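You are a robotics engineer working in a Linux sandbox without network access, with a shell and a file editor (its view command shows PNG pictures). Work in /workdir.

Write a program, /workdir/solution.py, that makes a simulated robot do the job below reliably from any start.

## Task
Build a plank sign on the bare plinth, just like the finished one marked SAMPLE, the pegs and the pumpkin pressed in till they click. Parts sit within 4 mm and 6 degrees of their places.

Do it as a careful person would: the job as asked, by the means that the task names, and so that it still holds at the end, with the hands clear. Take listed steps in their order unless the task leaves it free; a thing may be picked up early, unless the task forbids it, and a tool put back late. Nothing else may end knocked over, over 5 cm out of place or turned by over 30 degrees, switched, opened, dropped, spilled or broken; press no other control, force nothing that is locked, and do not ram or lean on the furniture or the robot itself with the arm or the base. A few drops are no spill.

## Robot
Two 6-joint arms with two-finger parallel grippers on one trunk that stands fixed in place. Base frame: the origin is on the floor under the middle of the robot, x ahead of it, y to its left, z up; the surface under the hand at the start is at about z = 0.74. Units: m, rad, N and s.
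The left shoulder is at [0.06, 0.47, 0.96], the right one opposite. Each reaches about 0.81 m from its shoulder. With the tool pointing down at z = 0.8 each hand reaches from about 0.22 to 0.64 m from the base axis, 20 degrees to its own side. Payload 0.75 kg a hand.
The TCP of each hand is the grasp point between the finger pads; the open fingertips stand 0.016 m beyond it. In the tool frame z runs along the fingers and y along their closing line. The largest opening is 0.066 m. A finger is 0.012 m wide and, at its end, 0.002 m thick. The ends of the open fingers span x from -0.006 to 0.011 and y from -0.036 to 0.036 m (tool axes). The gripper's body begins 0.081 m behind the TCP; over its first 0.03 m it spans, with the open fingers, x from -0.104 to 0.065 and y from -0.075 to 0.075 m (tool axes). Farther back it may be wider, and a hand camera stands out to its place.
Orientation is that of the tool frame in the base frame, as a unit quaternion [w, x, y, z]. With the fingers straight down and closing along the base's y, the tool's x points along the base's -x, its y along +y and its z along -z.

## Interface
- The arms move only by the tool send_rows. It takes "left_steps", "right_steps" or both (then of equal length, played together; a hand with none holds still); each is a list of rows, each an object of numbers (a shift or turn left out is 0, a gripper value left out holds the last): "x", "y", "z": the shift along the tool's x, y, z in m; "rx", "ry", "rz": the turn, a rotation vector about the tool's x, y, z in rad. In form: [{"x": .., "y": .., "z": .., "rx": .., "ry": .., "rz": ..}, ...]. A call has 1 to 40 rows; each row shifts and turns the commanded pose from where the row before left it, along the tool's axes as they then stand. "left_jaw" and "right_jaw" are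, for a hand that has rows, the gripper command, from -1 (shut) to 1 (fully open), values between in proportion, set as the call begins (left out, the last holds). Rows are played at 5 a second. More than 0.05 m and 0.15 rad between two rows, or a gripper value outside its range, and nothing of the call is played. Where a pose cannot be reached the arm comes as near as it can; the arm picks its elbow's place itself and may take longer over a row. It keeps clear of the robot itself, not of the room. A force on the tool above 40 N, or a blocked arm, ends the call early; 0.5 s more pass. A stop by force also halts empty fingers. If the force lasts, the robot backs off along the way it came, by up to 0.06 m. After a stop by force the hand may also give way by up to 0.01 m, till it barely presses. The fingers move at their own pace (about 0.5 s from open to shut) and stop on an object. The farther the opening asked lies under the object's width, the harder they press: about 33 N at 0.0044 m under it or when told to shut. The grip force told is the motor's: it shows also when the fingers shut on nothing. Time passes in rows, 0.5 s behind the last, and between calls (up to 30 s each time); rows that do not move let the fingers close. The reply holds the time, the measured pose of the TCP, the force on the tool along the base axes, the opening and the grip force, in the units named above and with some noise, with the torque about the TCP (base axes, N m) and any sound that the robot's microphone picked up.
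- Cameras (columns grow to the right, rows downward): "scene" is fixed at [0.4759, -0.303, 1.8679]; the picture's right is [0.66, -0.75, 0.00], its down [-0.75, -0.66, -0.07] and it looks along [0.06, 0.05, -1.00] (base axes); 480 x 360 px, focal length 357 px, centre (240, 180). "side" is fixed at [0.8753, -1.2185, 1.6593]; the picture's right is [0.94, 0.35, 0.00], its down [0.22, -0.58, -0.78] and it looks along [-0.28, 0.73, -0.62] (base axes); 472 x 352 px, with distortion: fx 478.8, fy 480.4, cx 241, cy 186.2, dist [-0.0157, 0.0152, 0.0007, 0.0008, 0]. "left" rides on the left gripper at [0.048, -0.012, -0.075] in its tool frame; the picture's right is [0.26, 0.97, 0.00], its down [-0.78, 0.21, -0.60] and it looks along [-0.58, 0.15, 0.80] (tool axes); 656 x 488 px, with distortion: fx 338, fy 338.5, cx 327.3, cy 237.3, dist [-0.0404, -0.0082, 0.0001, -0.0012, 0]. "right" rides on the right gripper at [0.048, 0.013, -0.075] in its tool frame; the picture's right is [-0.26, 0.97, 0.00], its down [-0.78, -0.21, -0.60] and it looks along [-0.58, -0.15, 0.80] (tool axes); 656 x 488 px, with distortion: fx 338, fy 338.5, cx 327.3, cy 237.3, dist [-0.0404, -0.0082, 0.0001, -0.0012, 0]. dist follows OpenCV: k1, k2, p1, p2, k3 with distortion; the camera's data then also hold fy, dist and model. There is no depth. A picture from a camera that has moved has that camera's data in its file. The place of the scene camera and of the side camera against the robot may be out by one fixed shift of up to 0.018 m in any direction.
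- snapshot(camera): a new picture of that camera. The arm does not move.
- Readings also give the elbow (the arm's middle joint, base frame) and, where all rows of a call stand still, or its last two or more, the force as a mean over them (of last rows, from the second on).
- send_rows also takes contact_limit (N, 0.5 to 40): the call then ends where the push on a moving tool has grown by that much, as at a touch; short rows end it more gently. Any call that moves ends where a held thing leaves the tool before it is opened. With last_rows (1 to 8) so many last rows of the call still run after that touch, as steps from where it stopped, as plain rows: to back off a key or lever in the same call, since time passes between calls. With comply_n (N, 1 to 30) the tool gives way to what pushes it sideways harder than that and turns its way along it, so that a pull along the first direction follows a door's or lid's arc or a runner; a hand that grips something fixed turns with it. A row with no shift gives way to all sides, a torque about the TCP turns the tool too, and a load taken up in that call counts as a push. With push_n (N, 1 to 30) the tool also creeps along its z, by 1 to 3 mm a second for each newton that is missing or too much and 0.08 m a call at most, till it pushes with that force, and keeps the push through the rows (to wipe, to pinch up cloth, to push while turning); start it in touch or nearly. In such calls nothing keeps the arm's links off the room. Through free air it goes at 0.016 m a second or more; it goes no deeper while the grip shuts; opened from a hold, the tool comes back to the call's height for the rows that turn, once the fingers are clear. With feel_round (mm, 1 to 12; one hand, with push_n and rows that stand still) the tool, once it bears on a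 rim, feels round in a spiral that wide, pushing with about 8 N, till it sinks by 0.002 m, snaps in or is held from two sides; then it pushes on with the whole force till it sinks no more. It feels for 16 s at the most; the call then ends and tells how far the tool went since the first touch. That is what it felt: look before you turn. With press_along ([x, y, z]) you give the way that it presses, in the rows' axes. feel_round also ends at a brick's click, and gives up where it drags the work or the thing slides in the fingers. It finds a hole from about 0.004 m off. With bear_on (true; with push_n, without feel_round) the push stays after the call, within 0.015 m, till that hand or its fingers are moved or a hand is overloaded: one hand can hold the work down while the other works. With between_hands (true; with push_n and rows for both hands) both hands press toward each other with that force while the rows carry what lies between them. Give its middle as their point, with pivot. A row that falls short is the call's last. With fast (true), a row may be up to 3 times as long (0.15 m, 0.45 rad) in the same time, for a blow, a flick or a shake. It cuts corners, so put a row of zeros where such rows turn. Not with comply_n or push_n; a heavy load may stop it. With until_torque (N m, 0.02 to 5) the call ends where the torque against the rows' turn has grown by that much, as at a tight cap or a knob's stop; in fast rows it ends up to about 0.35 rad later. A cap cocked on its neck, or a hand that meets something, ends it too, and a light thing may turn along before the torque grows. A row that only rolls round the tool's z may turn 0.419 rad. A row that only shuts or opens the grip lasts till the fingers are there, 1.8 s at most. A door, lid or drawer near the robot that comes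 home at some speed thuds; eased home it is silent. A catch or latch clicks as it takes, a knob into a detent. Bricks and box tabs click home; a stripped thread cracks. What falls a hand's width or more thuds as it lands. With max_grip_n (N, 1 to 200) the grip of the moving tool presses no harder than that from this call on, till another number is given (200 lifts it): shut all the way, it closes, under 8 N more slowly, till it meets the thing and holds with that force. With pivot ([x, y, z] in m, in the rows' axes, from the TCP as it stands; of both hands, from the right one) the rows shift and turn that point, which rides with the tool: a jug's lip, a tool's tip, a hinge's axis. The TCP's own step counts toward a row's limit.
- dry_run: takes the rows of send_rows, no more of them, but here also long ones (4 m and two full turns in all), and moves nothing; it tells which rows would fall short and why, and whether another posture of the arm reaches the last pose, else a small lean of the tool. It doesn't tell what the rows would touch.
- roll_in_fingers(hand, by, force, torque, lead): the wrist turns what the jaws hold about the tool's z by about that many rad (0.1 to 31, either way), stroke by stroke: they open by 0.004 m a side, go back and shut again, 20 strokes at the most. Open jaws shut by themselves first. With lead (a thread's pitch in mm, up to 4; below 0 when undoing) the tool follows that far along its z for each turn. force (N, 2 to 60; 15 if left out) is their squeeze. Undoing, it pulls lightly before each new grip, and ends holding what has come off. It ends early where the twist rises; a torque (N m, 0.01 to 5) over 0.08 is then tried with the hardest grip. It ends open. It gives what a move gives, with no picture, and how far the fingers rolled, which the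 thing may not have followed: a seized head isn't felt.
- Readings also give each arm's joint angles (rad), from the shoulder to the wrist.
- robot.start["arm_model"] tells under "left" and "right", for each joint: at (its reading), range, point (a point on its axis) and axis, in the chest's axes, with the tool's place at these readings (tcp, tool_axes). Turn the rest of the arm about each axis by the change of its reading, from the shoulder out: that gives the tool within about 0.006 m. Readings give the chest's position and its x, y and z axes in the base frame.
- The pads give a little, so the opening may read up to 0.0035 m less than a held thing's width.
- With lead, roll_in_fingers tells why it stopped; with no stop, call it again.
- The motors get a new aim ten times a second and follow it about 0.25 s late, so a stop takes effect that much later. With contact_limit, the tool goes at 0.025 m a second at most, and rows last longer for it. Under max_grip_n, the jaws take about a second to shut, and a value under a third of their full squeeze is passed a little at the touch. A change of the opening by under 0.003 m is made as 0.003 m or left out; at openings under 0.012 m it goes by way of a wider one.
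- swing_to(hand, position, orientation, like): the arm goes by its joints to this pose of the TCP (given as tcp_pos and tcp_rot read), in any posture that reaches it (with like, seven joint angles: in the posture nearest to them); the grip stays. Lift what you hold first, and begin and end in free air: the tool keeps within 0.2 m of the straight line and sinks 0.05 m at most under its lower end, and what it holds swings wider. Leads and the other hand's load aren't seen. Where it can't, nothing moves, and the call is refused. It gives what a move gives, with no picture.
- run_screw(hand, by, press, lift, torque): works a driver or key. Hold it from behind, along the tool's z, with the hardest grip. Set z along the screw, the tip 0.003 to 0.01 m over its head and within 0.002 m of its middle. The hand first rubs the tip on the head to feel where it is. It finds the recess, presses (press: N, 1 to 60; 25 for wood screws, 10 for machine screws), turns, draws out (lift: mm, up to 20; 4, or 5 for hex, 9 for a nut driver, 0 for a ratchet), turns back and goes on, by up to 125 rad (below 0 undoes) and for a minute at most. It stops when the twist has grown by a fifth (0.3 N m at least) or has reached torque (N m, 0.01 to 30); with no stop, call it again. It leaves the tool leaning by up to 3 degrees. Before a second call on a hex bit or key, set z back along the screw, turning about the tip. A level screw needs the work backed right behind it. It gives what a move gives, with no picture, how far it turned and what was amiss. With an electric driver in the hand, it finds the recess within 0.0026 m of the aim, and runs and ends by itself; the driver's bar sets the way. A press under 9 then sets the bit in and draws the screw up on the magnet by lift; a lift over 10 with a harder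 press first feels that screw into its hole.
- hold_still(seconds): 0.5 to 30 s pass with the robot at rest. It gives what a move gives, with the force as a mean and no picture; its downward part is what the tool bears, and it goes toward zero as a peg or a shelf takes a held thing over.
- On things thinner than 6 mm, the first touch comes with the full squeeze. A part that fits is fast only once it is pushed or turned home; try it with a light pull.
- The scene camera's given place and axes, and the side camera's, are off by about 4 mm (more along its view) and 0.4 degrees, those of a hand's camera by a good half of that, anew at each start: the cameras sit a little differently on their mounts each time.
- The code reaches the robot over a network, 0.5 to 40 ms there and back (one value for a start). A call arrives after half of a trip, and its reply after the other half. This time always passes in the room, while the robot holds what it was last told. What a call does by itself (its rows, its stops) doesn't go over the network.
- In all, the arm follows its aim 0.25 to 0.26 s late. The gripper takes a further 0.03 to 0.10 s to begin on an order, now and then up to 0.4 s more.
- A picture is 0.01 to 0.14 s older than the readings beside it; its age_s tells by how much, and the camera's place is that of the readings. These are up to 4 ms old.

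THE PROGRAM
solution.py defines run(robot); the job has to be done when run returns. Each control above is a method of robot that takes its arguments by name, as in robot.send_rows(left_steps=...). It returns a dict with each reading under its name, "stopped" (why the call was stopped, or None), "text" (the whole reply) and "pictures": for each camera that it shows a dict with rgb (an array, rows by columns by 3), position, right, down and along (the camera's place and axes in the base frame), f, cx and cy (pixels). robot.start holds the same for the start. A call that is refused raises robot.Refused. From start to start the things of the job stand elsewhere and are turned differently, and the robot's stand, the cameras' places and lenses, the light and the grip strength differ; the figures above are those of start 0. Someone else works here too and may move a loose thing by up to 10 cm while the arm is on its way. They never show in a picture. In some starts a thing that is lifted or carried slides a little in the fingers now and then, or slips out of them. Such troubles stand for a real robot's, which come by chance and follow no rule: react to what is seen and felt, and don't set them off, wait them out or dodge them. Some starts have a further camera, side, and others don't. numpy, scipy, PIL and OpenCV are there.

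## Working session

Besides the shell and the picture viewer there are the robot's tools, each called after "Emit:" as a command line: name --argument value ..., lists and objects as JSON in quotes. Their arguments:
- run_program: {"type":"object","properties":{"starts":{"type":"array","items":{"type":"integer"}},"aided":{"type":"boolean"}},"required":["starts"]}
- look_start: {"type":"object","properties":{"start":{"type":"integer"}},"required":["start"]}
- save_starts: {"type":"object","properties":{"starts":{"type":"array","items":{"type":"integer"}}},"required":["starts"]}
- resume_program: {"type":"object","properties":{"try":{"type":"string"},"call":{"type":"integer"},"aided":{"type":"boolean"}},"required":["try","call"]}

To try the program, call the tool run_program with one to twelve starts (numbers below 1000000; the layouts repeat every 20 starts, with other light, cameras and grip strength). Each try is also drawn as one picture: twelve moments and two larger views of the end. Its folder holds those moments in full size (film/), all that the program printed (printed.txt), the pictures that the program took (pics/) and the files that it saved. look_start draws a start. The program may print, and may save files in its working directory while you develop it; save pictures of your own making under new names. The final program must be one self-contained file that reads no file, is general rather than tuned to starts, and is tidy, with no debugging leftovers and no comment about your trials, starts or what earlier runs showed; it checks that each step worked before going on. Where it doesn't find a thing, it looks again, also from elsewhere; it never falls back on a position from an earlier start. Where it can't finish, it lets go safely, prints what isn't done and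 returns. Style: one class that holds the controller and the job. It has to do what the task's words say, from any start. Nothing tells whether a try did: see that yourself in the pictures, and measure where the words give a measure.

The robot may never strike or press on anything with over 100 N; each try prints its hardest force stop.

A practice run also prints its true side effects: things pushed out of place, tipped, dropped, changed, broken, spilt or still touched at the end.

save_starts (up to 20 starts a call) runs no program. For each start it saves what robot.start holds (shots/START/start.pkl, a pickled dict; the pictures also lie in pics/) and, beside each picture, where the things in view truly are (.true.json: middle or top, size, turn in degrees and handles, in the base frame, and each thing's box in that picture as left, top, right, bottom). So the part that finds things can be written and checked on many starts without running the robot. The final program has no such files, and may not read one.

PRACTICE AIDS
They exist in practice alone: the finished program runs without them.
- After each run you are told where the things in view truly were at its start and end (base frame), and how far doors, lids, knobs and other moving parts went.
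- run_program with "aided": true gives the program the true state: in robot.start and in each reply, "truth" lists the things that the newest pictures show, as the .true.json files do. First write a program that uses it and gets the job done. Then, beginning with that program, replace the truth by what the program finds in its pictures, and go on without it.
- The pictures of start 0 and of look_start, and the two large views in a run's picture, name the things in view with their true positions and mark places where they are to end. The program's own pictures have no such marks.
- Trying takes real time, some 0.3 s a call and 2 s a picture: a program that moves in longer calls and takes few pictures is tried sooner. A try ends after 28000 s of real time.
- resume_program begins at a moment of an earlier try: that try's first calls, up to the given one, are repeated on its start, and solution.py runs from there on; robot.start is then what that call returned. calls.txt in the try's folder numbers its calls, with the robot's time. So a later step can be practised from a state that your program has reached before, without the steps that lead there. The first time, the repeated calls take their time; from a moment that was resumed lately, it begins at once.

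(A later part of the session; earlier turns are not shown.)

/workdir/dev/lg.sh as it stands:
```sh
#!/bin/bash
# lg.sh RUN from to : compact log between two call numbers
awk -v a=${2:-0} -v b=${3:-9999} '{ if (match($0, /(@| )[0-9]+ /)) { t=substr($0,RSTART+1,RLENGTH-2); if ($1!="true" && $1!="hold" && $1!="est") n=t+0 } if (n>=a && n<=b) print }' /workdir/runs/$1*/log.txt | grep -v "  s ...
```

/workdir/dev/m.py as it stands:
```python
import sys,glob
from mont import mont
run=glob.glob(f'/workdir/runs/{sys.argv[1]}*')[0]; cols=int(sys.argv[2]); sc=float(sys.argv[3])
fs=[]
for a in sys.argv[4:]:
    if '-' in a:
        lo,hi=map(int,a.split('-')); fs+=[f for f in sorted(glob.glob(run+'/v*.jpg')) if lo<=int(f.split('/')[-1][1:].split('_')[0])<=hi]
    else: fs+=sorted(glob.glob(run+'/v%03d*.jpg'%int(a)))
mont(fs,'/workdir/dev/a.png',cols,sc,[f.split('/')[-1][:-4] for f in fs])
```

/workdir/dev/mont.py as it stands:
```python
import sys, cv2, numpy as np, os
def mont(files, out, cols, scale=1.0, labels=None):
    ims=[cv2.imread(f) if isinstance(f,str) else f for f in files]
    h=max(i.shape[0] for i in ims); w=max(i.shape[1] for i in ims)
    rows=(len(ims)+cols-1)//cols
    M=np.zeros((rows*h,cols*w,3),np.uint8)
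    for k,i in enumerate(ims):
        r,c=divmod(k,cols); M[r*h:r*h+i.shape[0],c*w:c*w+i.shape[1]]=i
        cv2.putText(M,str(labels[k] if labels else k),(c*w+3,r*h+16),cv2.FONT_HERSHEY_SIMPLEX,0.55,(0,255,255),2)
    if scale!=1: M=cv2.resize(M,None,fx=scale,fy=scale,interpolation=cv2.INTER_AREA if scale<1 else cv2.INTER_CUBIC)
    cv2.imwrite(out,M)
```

Emit:
run_program --starts '[45]' --aided true

```text
start 45: the program ran to its end; ended at 50 s after 16 calls; force stops 0; side effects: none; picture: runs/042_start45/film.png
truly, at the start (base frame, m): bare sign plinth middle [0.414, 0.009, 0.753], turned 178.0 degrees; grooved post middle [0.519, -0.326, 0.856], turned 169.0 degrees; grooved post middle [0.502, -0.414, 0.856], turned -101.0 degrees; green plank middle [0.497, 0.218, 0.764], turned -89.0 degrees; orange plank middle [0.601, 0.22, 0.764], turned -89.0 degrees; white plank middle [0.393, 0.215, 0.764], turned -89.0 degrees; red plank middle [0.549, 0.219, 0.764], turned -89.0 degrees; yellow plank middle [0.445, 0.217, 0.764], turned -89.0 degrees; sign cap rail middle [0.625, -0.156, 0.748], turned -88.0 degrees; cream pumpkin peg middle [0.402, -0.139, 0.754], turned 124.0 degrees; cream pumpkin peg middle [0.392, -0.279, 0.775], turned -63.0 degrees; orange wooden pumpkin middle [0.559, -0.111, 0.762], turned -80.0 degrees; plank rack middle [0.497, 0.218, 0.746], turned -89.0 degrees; post and peg rack middle [0.461, -0.361, 0.758], turned -101.0 degrees
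truly, at the end (base frame, m): bare sign plinth middle [0.414, 0.009, 0.753], turned 178.0 degrees; grooved post middle [0.519, -0.326, 0.856], turned 169.0 degrees; grooved post middle [0.502, -0.414, 0.856], turned -101.0 degrees; green plank middle [0.497, 0.218, 0.764], turned -89.0 degrees; orange plank middle [0.601, 0.22, 0.764], turned -89.0 degrees; white plank middle [0.393, 0.215, 0.764], turned -89.0 degrees; red plank middle [0.549, 0.219, 0.764], turned -89.0 degrees; yellow plank middle [0.445, 0.217, 0.764], turned -89.0 degrees; sign cap rail middle [0.625, -0.156, 0.748], turned -88.0 degrees; cream pumpkin peg middle [0.402, -0.139, 0.754], turned 124.0 degrees; cream pumpkin peg middle [0.392, -0.279, 0.775], turned -63.0 degrees; orange wooden pumpkin middle [0.559, -0.111, 0.762], turned -80.0 degrees; post and peg rack middle [0.461, -0.361, 0.758], turned -101.0 degrees
hand out of reach, approached as far as the arm can: row 3 (row 3: joint 2 at its end (1 is at the shoulder); short by 0.03 m and 0.035 rad)'] ["left joints allow a turn about the tool's z of", "right joints allow a turn about the tool's z of", 'right hand out of reach, approached as far as the arm can']
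sh 1.40 [ 0.45   1.229  0.614 -0.01   0.234  0.009] [   0  171 -114   10   66   -9] ['right hand out of reach, approached as far as the arm can: row 2 (row 2: joint 2 at its end (1 is at the shoulder); short by 0.035 m and 0.052 rad)'] ["left joints allow a turn about the tool's z of", "right joints allow a turn about the tool's z of", 'right hand out of reach, approached as far as the arm can']
back [ 0.081  0.76   0.711  0.065  0.537 -0.036] [  19  138 -111  -65   64   36] [] ["left joints allow a turn about the tool's z of", "right joints allow a turn about the tool's z of", 'right hand out of reach, approached as far as the arm can']
roll 2.90 [0.1   0.496 0.603 2.894 0.609 0.   ] [ 0  4 -3  6 -9  0] [] ["left joints allow a turn about the tool's z of", "right joints allow a turn about the tool's z of", 'right hand out of reach, approached as far as the arm can']
roll 3.20 [0.09  0.506 0.587 3.049 0.591 0.045] [ 10  -6  13 151   9 -45] ['right hand out of reach, approached as far as the arm can: row 3 (row 3: joint 4 at its end (1 is at the shoulder); short by 0.011 m and 0.105 rad)'] ["left joints allow a turn about the tool's z of", "right joints allow a turn about the tool's z of", 'right hand out of reach, approached as far as the arm can']
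back [ 0.049  0.937  0.545 -0.061  0.634 -0.046] [ 51 -37  55  61 -34  46] [] ["left joints allow a turn about the tool's z of", "right joints allow a turn about the tool's z of", 'right hand out of reach, approached as far as the arm can']
spin -3.20 [ 0.103  0.895  0.61  -0.022  0.594 -3.055] [  -3    5  -10   22    6 -145] ['right hand out of reach, approached as far as the arm can: row 27 (row 27: joint 6 at its end (1 is at the shoulder); short by 0.002 m and 0.122 rad)'] ["left joints allow a turn about the tool's z of", "right joints allow a turn about the tool's z of", 'right hand out of reach, approached as far as the arm can']
back [ 0.107  0.89   0.62  -0.021  0.6    0.134] [  -7   10  -20   21    0 -134] [] ["left joints allow a turn about the tool's z of", "right joints allow a turn about the tool's z of", 'right hand out of reach, approached as far as the arm can']
[]
calls 16 sim 50 real 45 cpu 2
```

```bash
cd /workdir; head -4 runs/042_start45/printed.txt | cut -c1-330; dev/lg.sh 040_start58 130 294 | cut -c1-190 | grep -v "settle\|^> recover"
```

```text
[[-3.054, 3.054], [-1.815, 1.222], [0.0, 0.0], [0.035, 3.107], [-3.054, 3.054], [-1.833, 2.199], [-3.054, 3.054]]
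x [ 0.097  0.908  0.588  0.002  0.608 -0.003] [ 3 -8 12 -2 -8  3] [] ["left joints allow a turn about the tool's z of", "right joints allow a turn about the tool's z of"]
sh 1.22 [ 0.45   1.219  0.502  0.     0.299 -0.003] [ 0  1 -2  0  1  3] [] ["left joints allow a turn about the tool's z of", "right joints allow a turn about the tool's z of"]
sh 1.30 [ 0.449  1.224  0.565  0.006  0.265 -0.008] [  1  76 -66  -6  35   8] ['right hand out of reach, approached as far as the arm can: row 3 (row 3: joint 2 at its end (1 is at the shoulder); short by 0.03 m and 0.035 rad)'] ["left joints allow a turn about the tool's z of", "right joints allow a turn about the tool's z of",
 shut 134 w 39.4 grip 32.900
 guide 138 f 1 miss [-0 0.3 1.8] rot [0.1 0.2 -0.1] w 39.4
> release pumpkin @138 t=381
> pick @140 t=384
 hold left cost 2.2 at [0 0 1.5] z [-0.77 0 -0.64] y [0 1 0] skew 0
! pick Trouble('the pumpkin has shifted')
!! 143 the pumpkin has shifted @ mount>mount>fetch>pick>grab>take_hold>take_hold
> mount pumpkin @143 t=399
> pick @143 t=399
 hold left cost 2.2 at [0 0 1.5] z [-0.77 0 -0.64] y [0 1 0] skew 10
 shut 150 w 42.5 grip 33.100
 see 155 right d 0.7mm 0.1deg ok: 9 bad: ['plank']
 see 159 right d 0.4mm 0.1deg ok: 4 bad: ['plank rack', 'plank', 'plank', 'plank', 'plank', 'plank']
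 watch 159 in hand [3.7 0.8 1.4] mm [4.5 -11.7 -1.9] deg scatter [0.3]
 guide 161 f 0 miss [-0.6 -1 2.2] rot [0.1 0.3 0.3] w 42.5
 guide 162 f 3 miss [0.1 0.3 -1.4] rot [-0.1 -0 -0.1] w 42.5
 see 163 right d 0.3mm 0.1deg ok: 8 bad: ['plank']
 guide 164 f 4 miss [0.3 0.2 -3.2] rot [-0.2 -0.1 0 ] w 42.5
 guide 165 f 8 miss [-0.2 -0.6 2.5] rot [-0.3 -0.4 0 ] w 42.5
 guide 166 f 12 miss [-0.3 -0.7 2.3] rot [-0.2 -0.6 0.1] w 42.5
 guide 167 f 15 miss [-0.4 -0.8 2.2] rot [-0.2 -0.6 0.1] w 42.5
 guide 168 f 18 miss [-0.3 -1 2 ] rot [-0.3 -0.7 0.1] w 42.5
 STOP 169 stopped in row 5 (left hand): the force on the tool passed its limit at 40 N (the readings are from after the stop); the commanded pose is now the measured one
!! 169 the left arm was stopped: stopped in row 5 (left hand): the force on the tool passed its limit at 40 N (the readings are from after the stop); the commanded pose is now the measured o
> mount pumpkin @171 t=476
 guide 174 f 1 miss [-0.3 -1.5 2.4] rot [-0.4 0.2 0 ] w 42.5
> release pumpkin @174 t=488
!! 176 the pumpkin can't be set in the way it is held @ mount>mount
> mount pumpkin @176 t=491
> pick @176 t=491
 hold left cost 2.0 at [0 0 1.7] z [0.87 0 -0.5 ] y [0 1 0] skew 0
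 shut 184 w 41.7 grip 33.300
 see 188 right d 1.6mm 0.2deg ok: 9 bad: ['plank']
 see 190 right d 0.7mm 0.3deg ok: 8 bad: ['plank']
 watch 190 in hand [-1.8 -0.4 -1.2] mm [-0.8 -1.9 -0.1] deg scatter [0.3]
 guide 192 f 0 miss [-1 -0.9 1.1] rot [-0 -0.2 0.1] w 41.7
 guide 193 f 3 miss [0.5 -0.6 -2.1] rot [0 -0.4 0 ] w 41.7
 see 194 right d 0.1mm 0.0deg ok: 7 bad: ['plank']
 guide 195 f 4 miss [0.1 -0.1 -3.4] rot [0 -0.3 0 ] w 41.7
 guide 196 f 8 miss [-0.8 -0.6 2.1] rot [0.4 0.1 0.5] w 41.7
 HEARD 197 snap
 guide 197 f 12 miss [-0.4 -0.4 0.9] rot [0.5 -0.3 0.4] w 41.7
 guide 198 f 3 miss [-0.4 -0.2 0 ] rot [0.6 -0.1 0.5] w 41.7
> release pumpkin plinth @198 t=548
 est pumpkin True [-0.4 -0.2 0.1] mm [-0 0 0.2] deg
 true orange wooden pumpkin [86 -26 37] -64 0
> mount plank @200 t=551
> pick @200 t=551
 hold left cost 0.9 at [0 0 26] z [0 0 -1] y [0 -1 0] skew 4
 shut 210 w 6.6 grip 33.100
 watch 215 in hand [-1.2 0.3 -3.2] mm [-0.1 -0.2 0.1] deg scatter [0.8, 0.5]
 guide 218 f 0 miss [0.6 -1.8 0.3] rot [-0 0 -0] w 6.6
 guide 219 f 0 miss [0.2 -1.3 0 ] rot [-0 0.1 -0 ] w 6.6
> release plank plinth @219 t=614
 est plank True [-0 0.4 -0.2] mm [0 0 0.1] deg
 true green plank [0 22 44] 0 0
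> mount plank @222 t=617
> park plank @222 t=617
> pick @222 t=617
 hold left cost 4.9 at [0 0 26] z [0.17 0 -0.98] y [0 -1 0] skew 24
 shut 229 w 7.0 grip 32.800
 guide 233 f 1 miss [0.4 0.3 -0.8] rot [0.1 -0.1 0.2] w 6.6
> release plank @233 t=646
> pick @235 t=650
 hold left cost 0.2 at [0 0 26] z [0 0 -1] y [0 -1 0] skew 0
 shut 243 w 6.6 grip 32.700
 watch 246 in hand [0.1 0.2 -0.3] mm [-0.1 -0.9 0.2] deg scatter [0.8, 0.5]
 guide 249 f 0 miss [1.5 0.8 -0.4] rot [0.1 -0.3 0.1] w 6.6
 guide 250 f 0 miss [-1.1 -0.2 0.8] rot [-0.2 0 0.2] w 6.6
> release plank plinth @250 t=686
 est plank True [0.3 0.1 -0.1] mm [0 0.3 0.2] deg
 true orange plank [-1 21 80] 1 0
> mount plank @253 t=690
> pick @253 t=690
 hold left cost 0.7 at [0 0 26] z [0 0 -1] y [0 -1 0] skew 16
 see 256 left d 0.0mm 0.0deg ok: 2 bad: ['plinth', 'plank', 'plank']
! pick Trouble('the plank has shifted')
!! 259 the plank has shifted @ mount>mount>fetch>pick>grab>take_hold>take_hold
> mount plank @259 t=708
> pick @259 t=708
 hold left cost 0.7 at [0 0 26] z [0 0 -1] y [0 -1 0] skew 17
! pick Trouble('the plank has shifted')
!! 262 the plank has shifted @ mount>mount>fetch>pick>grab>take_hold>take_hold
> mount plank @262 t=719
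> pick @262 t=719
 hold left cost 0.3 at [0 0 26] z [0 0 -1] y [0 -1 0] skew 4
 see 264 left d 0.4mm 0.1deg ok: 4 bad: ['plinth']
 shut 269 w 0.0 grip 25.700
! pick Trouble('the grasp missed the plank')
!! 271 the grasp missed the plank @ mount>mount>fetch>pick>grab>take_hold>take_hold
> mount plank @271 t=734
> pick @271 t=734
 hold left cost 0.6 at [0 0 26] z [0 0 -1] y [0 1 0] skew 5
 shut 279 w 0.0 grip 25.800
! pick Trouble('the grasp missed the plank')
!! 281 the grasp missed the plank @ mount>mount>fetch>pick>grab>take_hold>take_hold
> mount plank @281 t=754
> pick @281 t=754
 hold left cost 0.5 at [0 0 26] z [0 0 -1] y [0 -1 0] skew 5
 see 284 left d 0.5mm 0.1deg ok: 4 bad: ['plinth']
 shut 289 w 0.0 grip 26.300
! pick Trouble('the grasp missed the plank')
!! 291 the grasp missed the plank @ mount>mount>fetch>pick>grab>take_hold>take_hold
```

```bash
cd /workdir; dev/lg.sh 040_start58 40 66 | cut -c1-190 | head -24; python dev/m.py 040_start58 3 0.62 46-56 256 258 261 264 284
```

```text
> fit_part peg @41 t=133
< fit_part (True, array([0.666, -0.209, 0.757]), array([-0.805, 0.577, 0.14 ])) cpu 2.3
> draw_rack @41 t=133
 hold left cost 0.2 at [0 0 26] z [0 0 -1] y [0 -1 0] skew 1
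 settle 46 tries 1 left 1.7
 settle 47 tries 1 left 1.7
 shut 48 w 7.0 grip 32.600
 see 54 left d 1.3mm 0.1deg ok: 5 bad: ['plank']
> draw_near @54 t=160
> drag @54 t=160
 hold right cost 0.0 at [-100 40.8 24 ] z [0 0 -1] y [0 1 0] skew 0
 settle 58 tries 1 left 0.6
 settle 59 tries 1 left 1.3
 shut 60 w 18.3 grip 33.100
```

View /workdir/dev/a.png

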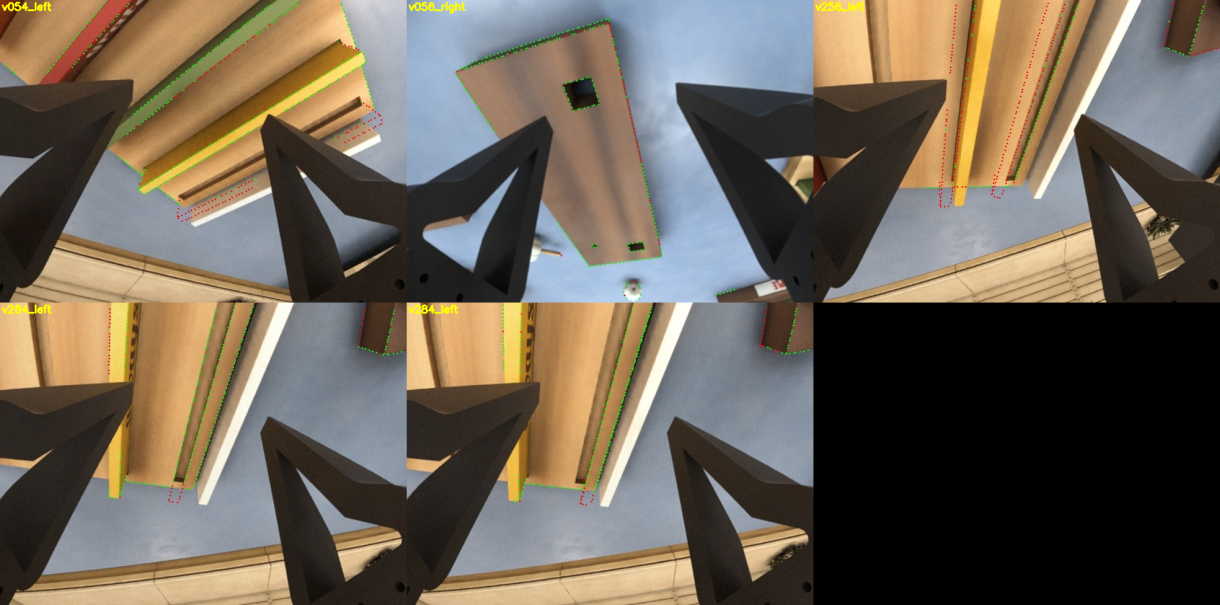

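```bash
cd /workdir; wc -l src/*.py; cat src/d_state.py src/f_moving.py
```

```text
   190 src/a_geometry.py
   263 src/b_shapes.py
   155 src/c_pictures.py
   148 src/d_state.py
   335 src/e_seeing.py
   255 src/f_moving.py
   226 src/g_survey.py
   229 src/h_planning.py
   326 src/i_handling.py
   157 src/j_job.py
     4 src/z_run.py
  2288 total

class SignBuilder:
    """The controller and the job."""

    def __init__(self, robot):
        self.robot, self.reading = robot, robot.start
        self.rng = np.random.default_rng(0)
        self.nodes, self.things, self.cov = [], [], np.zeros((0, 0))
        self.lenses = dict(robot.start["pictures"])
        self.scene = self.node(camera_pose(self.lenses["scene"]), [0.011] * 3 + [0.007] * 3)
        self.arms, self.sounds, self.table, self.trouble, self.rack_drawn = {}, [], None, None, False
        for hand in HANDS:
            joints = robot.start["arm_model"][hand]
            shoulder = np.add(joints["point"][1], np.round(robot.start["chest position"], 2))
            camera = inv(self.read_tool(hand)) @ camera_pose(self.lenses[hand])
            arm = self.arms[hand] = Record(
                shoulder=shift(shoulder), camera=camera, held=None, hold=None, width=OPENING,
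                sense=np.sign(joints["axis"][0][2]), bias=np.zeros(6), gain=1, anchored=False, free_at=0,
                base=self.node(shift(shoulder), [0.005] * 6),
                offsets=self.node(np.zeros(6), [0.03, 0.02, 0.02, 0.05, 0.05, 0.05]),
                slack=self.node(np.eye(4), SLACK), mount=self.node(camera, [0.0025] * 3 + [0.004] * 3))
            arm.q = arm.sent = angles(inv(arm.shoulder) @ self.read_tool(hand))
        self.sample, self.plinth = self.thing("sample", SAMPLE), self.thing("plinth", PLINTH)
        self.post_rack, self.plank_rack = self.thing("post rack", POST_RACK), self.thing("plank rack", PLANK_RACK)
        self.rail, self.pumpkin = self.thing("rail", RAIL), self.thing("pumpkin", PUMPKIN)
        self.pegs = [self.thing("peg", PEG) for _ in range(2)]
        self.posts = [self.thing("post", PLAIN_POST) for _ in POST_SLOTS]
        self.planks = [self.thing("plank", PLANK) for _ in PLANK_SLOTS]
        for post, slot in zip(self.posts, POST_SLOTS):
            self.put(post, slot, (0.0005, 0.0005, 0.0001, 0.003, 0.003, 0.03), self.post_rack)
        for plank, slot in zip(self.planks, PLANK_SLOTS):
            self.put(plank, slot, (0.002, 0.0005, 0.0002, 0.01, 0.001, 0.004), self.plank_rack)

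    # ------------------------------------------------------------ the estimate

    def node(self, value, spread):
        """Six more unknowns: a pose, or an arm's joint offsets."""
        size = len(self.cov)
        made = Record(value=value, slot=slice(size, size + 6), parent=None)
        self.cov = np.pad(self.cov, (0, 6))
        self.cov[made.slot, made.slot] = np.diag(np.square(spread))
        self.nodes.append(made)
        return made

    def thing(self, name, form):
        made = self.node(np.eye(4), np.zeros(6))
        vars(made).update(name=name, form=form, colour=None, home=None, lay=X,
                          known=False, fits=None, seated=False, tries=0)
        self.things.append(made)
        return made

    def put(self, thing, T, spread, parent=None, frame=None):
        """Takes a thing to be at T from now on, riding with a parent thing or hand."""
        thing.parent, thing.known = parent, True
        thing.value = inv(self.locate(parent)[0]) @ T
        if parent not in HANDS + (None,):
            thing.home = parent, thing.value
        self.cov[thing.slot] = self.cov[:, thing.slot] = 0
        self.doubt(thing, spread, shift(T[:3, 3]) if frame is None else frame)

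    def doubt(self, thing, spread, frame):
        """Adds uncertainty to a thing's pose, along and about the axes of a frame."""
        root = adjoint(inv(self.where(thing)) @ frame) * spread
        self.cov[thing.slot, thing.slot] += root @ root.T

    def frames(self, hand, q=None):
        """Where the links and the tool truly are when the joints read q."""
        arm = self.arms[hand]
        frames = arm.base.value @ links((arm.q if q is None else q) + arm.offsets.value)
        frames[6] = frames[6] @ arm.slack.value
        return frames

    def tool(self, hand, q=None):
        return self.frames(hand, q)[6]

    def locate(self, what, q=None):
        """The pose of a thing or hand, and how the unknowns move it."""
        if what is None:
            return np.eye(4), np.zeros((6, len(self.cov)))
        if isinstance(what, str):
            arm, frames, J = self.arms[what], self.frames(what, q), np.zeros((6, len(self.cov)))
            J[:, arm.base.slot], J[:, arm.offsets.slot] = adjoint(arm.base.value), screws(frames)
            J[:, arm.slack.slot] = adjoint(frames[6])
            return frames[6], J
        return self.chain(*self.locate(what.parent), what)

    @staticmethod
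    def chain(T, J, node):
        T = T @ node.value
        J[:, node.slot] = adjoint(T)
        return T, J

    def where(self, thing):
        return self.locate(thing)[0]

    def eye(self, view):
        if view.camera == "scene":
            return self.locate(self.scene)
        return self.chain(*self.locate(view.camera, view.q), self.arms[view.camera].mount)

    def memory(self):
        return [(node.value, node.parent) for node in self.nodes], self.cov.copy()

    def recall(self, memory, change=None):
        """Goes back to a remembered estimate, plus a change of its unknowns."""
        self.cov = memory[1].copy()
        for node, (value, parent) in zip(self.nodes, memory[0]):
            if change is not None:
                step = change[node.slot]
                value = value + step if value.ndim == 1 else value @ twist(step)
            node.value, node.parent = value, parent

    def read_tool(self, hand):
        w, x, y, z = self.reading[hand + "_tcp_rot"]
        return pose(Rotation.from_quat([x, y, z, w]).as_matrix(), self.reading[hand + "_tcp_pos"])

    def note(self, hand, T):
        """Takes in a tool reading; what was learned of the arm's slack fades as it moves."""
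        arm = self.arms[hand]
        q = angles(inv(arm.shoulder) @ T)
        keep, slot = np.exp(-np.linalg.norm(q - arm.q) / 0.5), arm.slack.slot
        arm.q, arm.slack.value = q, twist(untwist(arm.slack.value) * keep)
        self.cov[slot] *= keep
        self.cov[:, slot] *= keep
        self.cov[slot, slot] += np.diag(np.square(SLACK)) * (1 - keep ** 2)

    def limbs(self, hand, q=None, width=None):
        """An arm's bodies, fingers first, as (shape, pose)."""
        frames = self.frames(hand, q)
        finger = shift(0, (self.arms[hand].width if width is None else width) / 2, 0)
        return [(FINGER, frames[6] @ finger), (FINGER, frames[6] @ MIRROR @ finger), (PALM, frames[6]),
                (LOWER_LINK, frames[3]), (UPPER_LINK, frames[1])]

    def present(self, but=()):
        return [thing for thing in self.things
                if thing.known and getattr(thing.parent, "known", True) and not among(thing, but)]

    def placed(self, things):
        return [(thing.form, self.where(thing)) for thing in things]

    def blinds(self, view):
        """The planes of all that can hide something from a view."""
        limbs = [limb for hand in HANDS
                 for limb in (self.limbs(hand, view.q, view.width) if hand == view.camera else self.limbs(hand))]
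        things = [grown(planes_of([(form, T)]), -0.3 * form.radius if form.pieces else -0.0003)
                  for form, T in self.placed(self.present())]
        return np.vstack(things + [grown(planes_of(limbs), 0.0015), ROOM.planes[1:]])

    # ------------------------------------------------------------ moving

    def solve(self, hand, T):
        """The joint readings that bring the tool truly to T (one pose or many)."""
        arm = self.arms[hand]
        return angles(inv(arm.base.value) @ np.asarray(T) @ inv(arm.slack.value)) - arm.offsets.value

    def take_in(self, reply):
        self.reading = {**self.reading, **reply}
        self.sounds += re.findall("[a-z]+", str(reply.get("heard", "")))
        for hand, arm in self.arms.items():
            self.note(hand, self.read_tool(hand))
            arm.width = max(self.reading[hand + "_width"], 0.0)

    def send(self, hand, aims, jaw=None):
        """Plays joint aims as rows."""
        arm = self.arms[hand]
        extra = {} if jaw is None else {hand + "_jaw": float(np.clip(2 * jaw / OPENING - 1, -1, 1))}
        aims = spaced([arm.sent] + aims, 1.2)
        for first in range(0, len(aims), 40):
            poses = [links(aim)[6] for aim in [arm.sent] + aims[first:first + 40]]
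            rows = [dict(zip(("x", "y", "z", "rx", "ry", "rz"), untwist(inv(A) @ B).tolist()))
                    for A, B in zip(poses, poses[1:])]
            reply = self.robot.send_rows(**{hand + "_steps": rows}, **extra)
            self.take_in(reply)
            arm.sent = aims[first:first + 40][-1]
            if reply["stopped"]:
                arm.sent, arm.anchored = arm.q + friction(arm.q)[0], False
                raise Trouble(f"the {hand} arm was stopped: {reply['stopped']}")
            if arm.held and not self.grips(hand, arm.hold):
                raise Trouble(f"the {arm.held.name} has slipped")

    def follow(self, hand, path, pace=1.0, tremble=0, push=None):
        """Moves through joint postures, each joint's aim leading it by its friction.

        In a fine move the aims of the large joints tremble, which frees them of friction;
        that fades out over so many last rows. A push is a force and its point in the tool.
        """
        arm, aims = self.arms[hand], []
        postures = spaced([arm.q] + list(path), pace)
        if push:
            postures += postures[-1:] * (3 - len(postures))
            for row, q in enumerate(postures):
                frames = self.frames(hand, q)
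                torques = np.r_[push[0], np.cross(move(frames[6], push[1]), push[0])] @ screws(frames)
                postures[row] = q + torques / STIFFNESS * min(1, (row + 1) / 3)
        postures = [arm.q] * 2 + postures + postures[-1:] * max(tremble, 2)
        for row, (earlier, q) in enumerate(zip(postures, postures[2:]), 1):
            (sag, band), left = friction(q), len(postures) - 2 - row
            lead = np.clip((q - earlier) / (0.016 if tremble else 0.002), -1, 1)
            if tremble:
                lead[:3] += (1 - np.abs(lead[:3])) * np.sin(left * np.pi / 2) * (1.05 + 0.65 * min(1, left / tremble))
            aims.append(q + sag + arm.bias + lead * band)
        self.send(hand, aims)

    def line(self, hand, start, poses, step):
        """The postures that move the tool along straight lines through true poses."""
        points = []
        for A, B in zip([start] + poses, poses):
            count = int((np.abs(untwist(inv(A) @ B)) / ([step] * 3 + [6 * step] * 3)).max()) + 1
            points += [between(A, B, (k + 1) / count) for k in range(count)]
        return self.solve(hand, points)

    def steer(self, hand, poses, step=0.012, tremble=4, push=None):
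        path = self.line(hand, self.tool(hand), poses, step)
        if (path < LOWEST - 0.12).any() or (path > HIGHEST + 0.12).any():
            raise Trouble(f"a line is out of the {hand} arm's reach")
        self.follow(hand, path, tremble=tremble, push=push)

    def settle(self, hand, T, point=(0, 0, 0), within=0.0012, lever=0.04, tries=4):
        """Moves to a pose and learns the joints' sag, till a point that rides with the tool is in place."""
        arm = self.arms[hand]
        for _ in range(tries):
            self.steer(hand, [T], 0.008, tremble=8)
            arm.bias = np.clip(arm.bias + arm.gain * (self.solve(hand, T) - arm.q), -0.025, 0.025)
            arm.gain, now = max(0.35, arm.gain / 2), self.tool(hand)
            error = np.r_[(move(T, point) - move(now, point)) * (1, 1, 0.4), untwist(T @ inv(now))[3:] * lever]
            if np.linalg.norm(error) < within:
                break
        return np.linalg.norm(error)

    def jaws(self, hand, width):
        self.send(hand, [self.arms[hand].sent] * 2, jaw=width)

    def anchor(self, hand):
        """Tells the robot the pose it is to hold, so that later rows start from a known one."""
        arm = self.arms[hand]
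        T, m = arm.shoulder @ links(arm.sent)[6], arm.sense
        x, y, z, w = Rotation.from_matrix(T[:3, :3]).as_quat().tolist()
        like = np.insert(arm.sent * (m, 1, 1, m, 1, m), 2, 0).tolist()
        self.take_in(self.robot.swing_to(hand=hand, position=T[:3, 3].tolist(), orientation=[w, x, y, z], like=like))
        arm.anchored = True

    # ------------------------------------------------------------ keeping clear

    def obstacles(self, but=(), arm=None):
        """The planes of the room, the things that no hand holds, and an arm with its load."""
        placed = self.placed([thing for thing in self.present(but) if thing.parent not in HANDS or thing.parent == arm])
        return planes_of([(ROOM, np.eye(4))] + placed + (self.limbs(arm) if arm else []))

    def room(self, hand, q, planes, width=None, load=None, finger_planes=None):
        """The least spare distance of an arm at q, and of its load (shape, pose in the tool)."""
        limbs = self.limbs(hand, q, width)
        near = planes if finger_planes is None else finger_planes
        gaps = [gap(*limb, near) - 0.002 for limb in limbs[:2]]
        gaps += [gap(*limbs[2], planes) - 0.007, gap(*limbs[3], planes) - 0.012]
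        return min(gaps + ([gap(load[0], limbs[2][1] @ load[1], near)] if load else []))

    def route(self, hand, goal, planes):
        """Postures that lead an arm to a goal well clear of all else, or None."""
        arm = self.arms[hand]
        load = arm.held and (arm.held.form, arm.held.value)
        ends = [(self.tool(hand, q)[:3, 3], self.room(hand, q, planes, load=load)) for q in (arm.q, goal)]

        def clear(a, b):
            postures = spaced([a, b], 0.4)
            for q in (postures[k] for k in self.rng.permutation(len(postures))):
                at = self.tool(hand, q)[:3, 3]
                need = min([0.02] + [spare + 0.1 * np.linalg.norm(at - end) - 0.005 for end, spare in ends])
                if self.room(hand, q, planes, load=load) < need:
                    return False
            return True

        def exits(q):
            """Clear ways out of a posture, each a list that begins with it."""
            T = self.tool(hand, q)
            steps = [[]] + [[U] for U in self.solve(hand, [shift(0, 0, 0.07) @ T, T @ shift(0, 0, -0.06)])]
            steps = [way + [(way or [q])[0] - (0, by, 0, 0, 0, 0)] * (by > 0) for way in steps for by in (0, 0.2, 0.45)]
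            return [[q] + way for way in steps
                    if np.isfinite(strain(np.array([q] + way)[1:])).all() and all(map(clear, [q] + way, way))]

        def length(path):
            return np.abs(np.diff(path, axis=0)).max(1).sum()

        if clear(arm.q, goal):
            return [goal]
        trees = exits(arm.q), exits(goal)
        pairs = itertools.product(*trees)
        for attempt in range(300):
            for out, back in sorted(pairs, key=lambda pair: length(pair[0] + pair[1][::-1]))[:100 if attempt == 0 else 5]:
                if clear(out[-1], back[-1]):
                    return out[1:] + back[::-1]
            side, pairs = attempt % 2, []
            way = trees[side][self.rng.integers(len(trees[side]))]
            q = way[-1] + (self.resting(hand) - way[-1]) * self.rng.uniform(0, 0.5) + self.rng.normal(0, 0.2, 6)
            if np.isfinite(strain(q)) and clear(way[-1], q):
                trees[side].append(way + [q])
                pairs = [(way + [q], other)[::1 - 2 * side] for other in trees[1 - side]]
        return None

    def travel(self, hand, goal):
        """Goes through free air to a posture; the other arm makes way if it has to."""
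        other, arm = OTHER[hand], self.arms[hand]
        if np.abs(goal - arm.q).max() < 0.005:
            return
        self.make_way(hand, [goal])
        path = self.route(hand, goal, self.obstacles(arm=other))
        if path is None and self.arms[other].held is None and not self.at_rest(other):
            self.rest(other)
            path = self.route(hand, goal, self.obstacles(arm=other))
        if path is None:
            raise Trouble(f"no clear way for the {hand} arm")
        arm.bias, arm.gain, arm.free_at = np.zeros(6), 0.9, 0
        self.follow(hand, path, pace=0.8 if arm.held else 1.0)

    def make_way(self, hand, postures):
        """Sends the other arm to rest if it is near any of these postures."""
        other, held = OTHER[hand], self.arms[hand].held
        planes = planes_of(self.limbs(other))
        near = min(self.room(hand, q, planes, load=held and (held.form, held.value)) for q in postures) < 0.02
        if near and self.arms[other].held is None and not self.at_rest(other):
            self.rest(other)

    def resting(self, hand):
        side = np.sign(self.arms[hand].shoulder[1, 3])
        return angles(pointing((0.2, 0.12 * side, 0.15), 0.55 * side))

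    def at_rest(self, hand):
        return np.abs(self.arms[hand].q - self.resting(hand)).max() < 0.1

    def rest(self, hand, first=True):
        if not self.at_rest(hand):
            path = self.route(hand, self.resting(hand), self.obstacles(arm=OTHER[hand]))
            if path is None and first:
                self.rest(OTHER[hand], first=False)
                path = self.route(hand, self.resting(hand), self.obstacles(arm=OTHER[hand]))
            if path is None:
                raise Trouble(f"no clear way to rest for the {hand} arm")
            self.follow(hand, path)
        if not self.arms[hand].anchored:
            self.anchor(hand)

    # ------------------------------------------------------------ choosing views

    def viewpoints(self, hand, target, distances):
        """Postures from which a hand's camera sees a point between its open fingers."""
        arm = self.arms[hand]
        bearing = np.arctan2(*(target - arm.shoulder[:3, 3])[1::-1])
        ray = arm.camera[:3, :3] @ unit([0, -0.25, 1])
        poses = []
        for heading, tilt, roll in itertools.product(np.arange(-3, 4) * 0.5, (-0.3, 0, 0.3, 0.6, 0.9), (0, -1.2, 1.2, 2.4, -2.4)):
            T = pointing(target, bearing + heading, tilt, roll)
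            poses += [T @ shift(-arm.camera[:3, 3] - distance * ray) for distance in distances]
        postures = self.solve(hand, poses)
        return postures[strain(postures) < 1]

    def drift(self, what, other, point=(0, 0, 0)):
        """How the unknowns move a point of a hand or thing against another thing."""
        T, J = self.locate(what)
        return (adjoint(shift(-move(T, point))) @ (J - self.locate(other)[1]))[:3]

    def scatter(self, drift):
        """How unsure such a point is."""
        return np.sqrt(np.linalg.eigvalsh(drift @ self.cov @ drift.T)[-1])

    def best_view(self, hand, things, target, distances, avoid=(), unlike=None, facing=None, drift=None):
        """The posture whose picture would tell most about these things, or about one drift; or None.

        It keeps off the postures that the other arm is about to take and off the
        line of sight of an earlier view, and may have to face a given side.
        """
        arm, other = self.arms[hand], OTHER[hand]
        planes = self.obstacles(arm=other if self.arms[other].held else None)
        planes = np.vstack([planes] + [grown(planes_of(self.limbs(other, q, OPENING)), 0.012) for q in avoid])
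        postures, options = self.viewpoints(hand, target, distances), []
        margin = 0.018 + min(0.04, 2 * self.scatter(self.drift(hand, self.plinth)))
        for q in [arm.q] + list(postures[self.rng.permutation(len(postures))]):
            view = Record(camera=hand, lens=self.lenses[hand], q=q, width=OPENING)
            sight = unit(target - self.eye(view)[0][:3, 3])
            if unlike is not None and sight @ unit(target - self.eye(unlike)[0][:3, 3]) > 0.85:
                continue
            if facing is not None and sight @ facing > -0.45 or self.room(hand, q, planes, OPENING) < margin:
                continue
            marks = self.outline(view, things, spacing=10)
            if marks is not None:
                gain = np.eye(len(self.cov)) + weighed(marks, marks.weight) @ marks.across @ self.cov
                worth = np.linalg.slogdet(gain)[1] + 2 * np.log(len(marks.pixels))
                if drift is not None:
                    worth = worth / 4 - 4 * np.log(np.trace(drift @ self.cov @ np.linalg.solve(gain, drift.T)))
                options.append((worth - 0.7 * np.abs(q - arm.q).max() - 0.5 * (q is not arm.q), q))
            if len(options) >= (50 if drift is None else 110):
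                break
        return max(options, key=lambda option: option[0], default=(0, None))[1]

    def look(self, hand, things, target, distances=(0.17, 0.23, 0.3), **wishes):
        """Takes a picture from the best viewpoint and studies it."""
        q = self.best_view(hand, things, target, distances, **wishes)
        return None if q is None else self.look_from(hand, q)

    def look_from(self, hand, q):
        self.travel(hand, q)
        arm = self.arms[hand]
        if not arm.held and arm.width < OPENING - 0.004 and self.room(hand, q, self.obstacles(), OPENING) > 0:
            self.jaws(hand, OPENING)
        return self.study(self.snap(hand))
```

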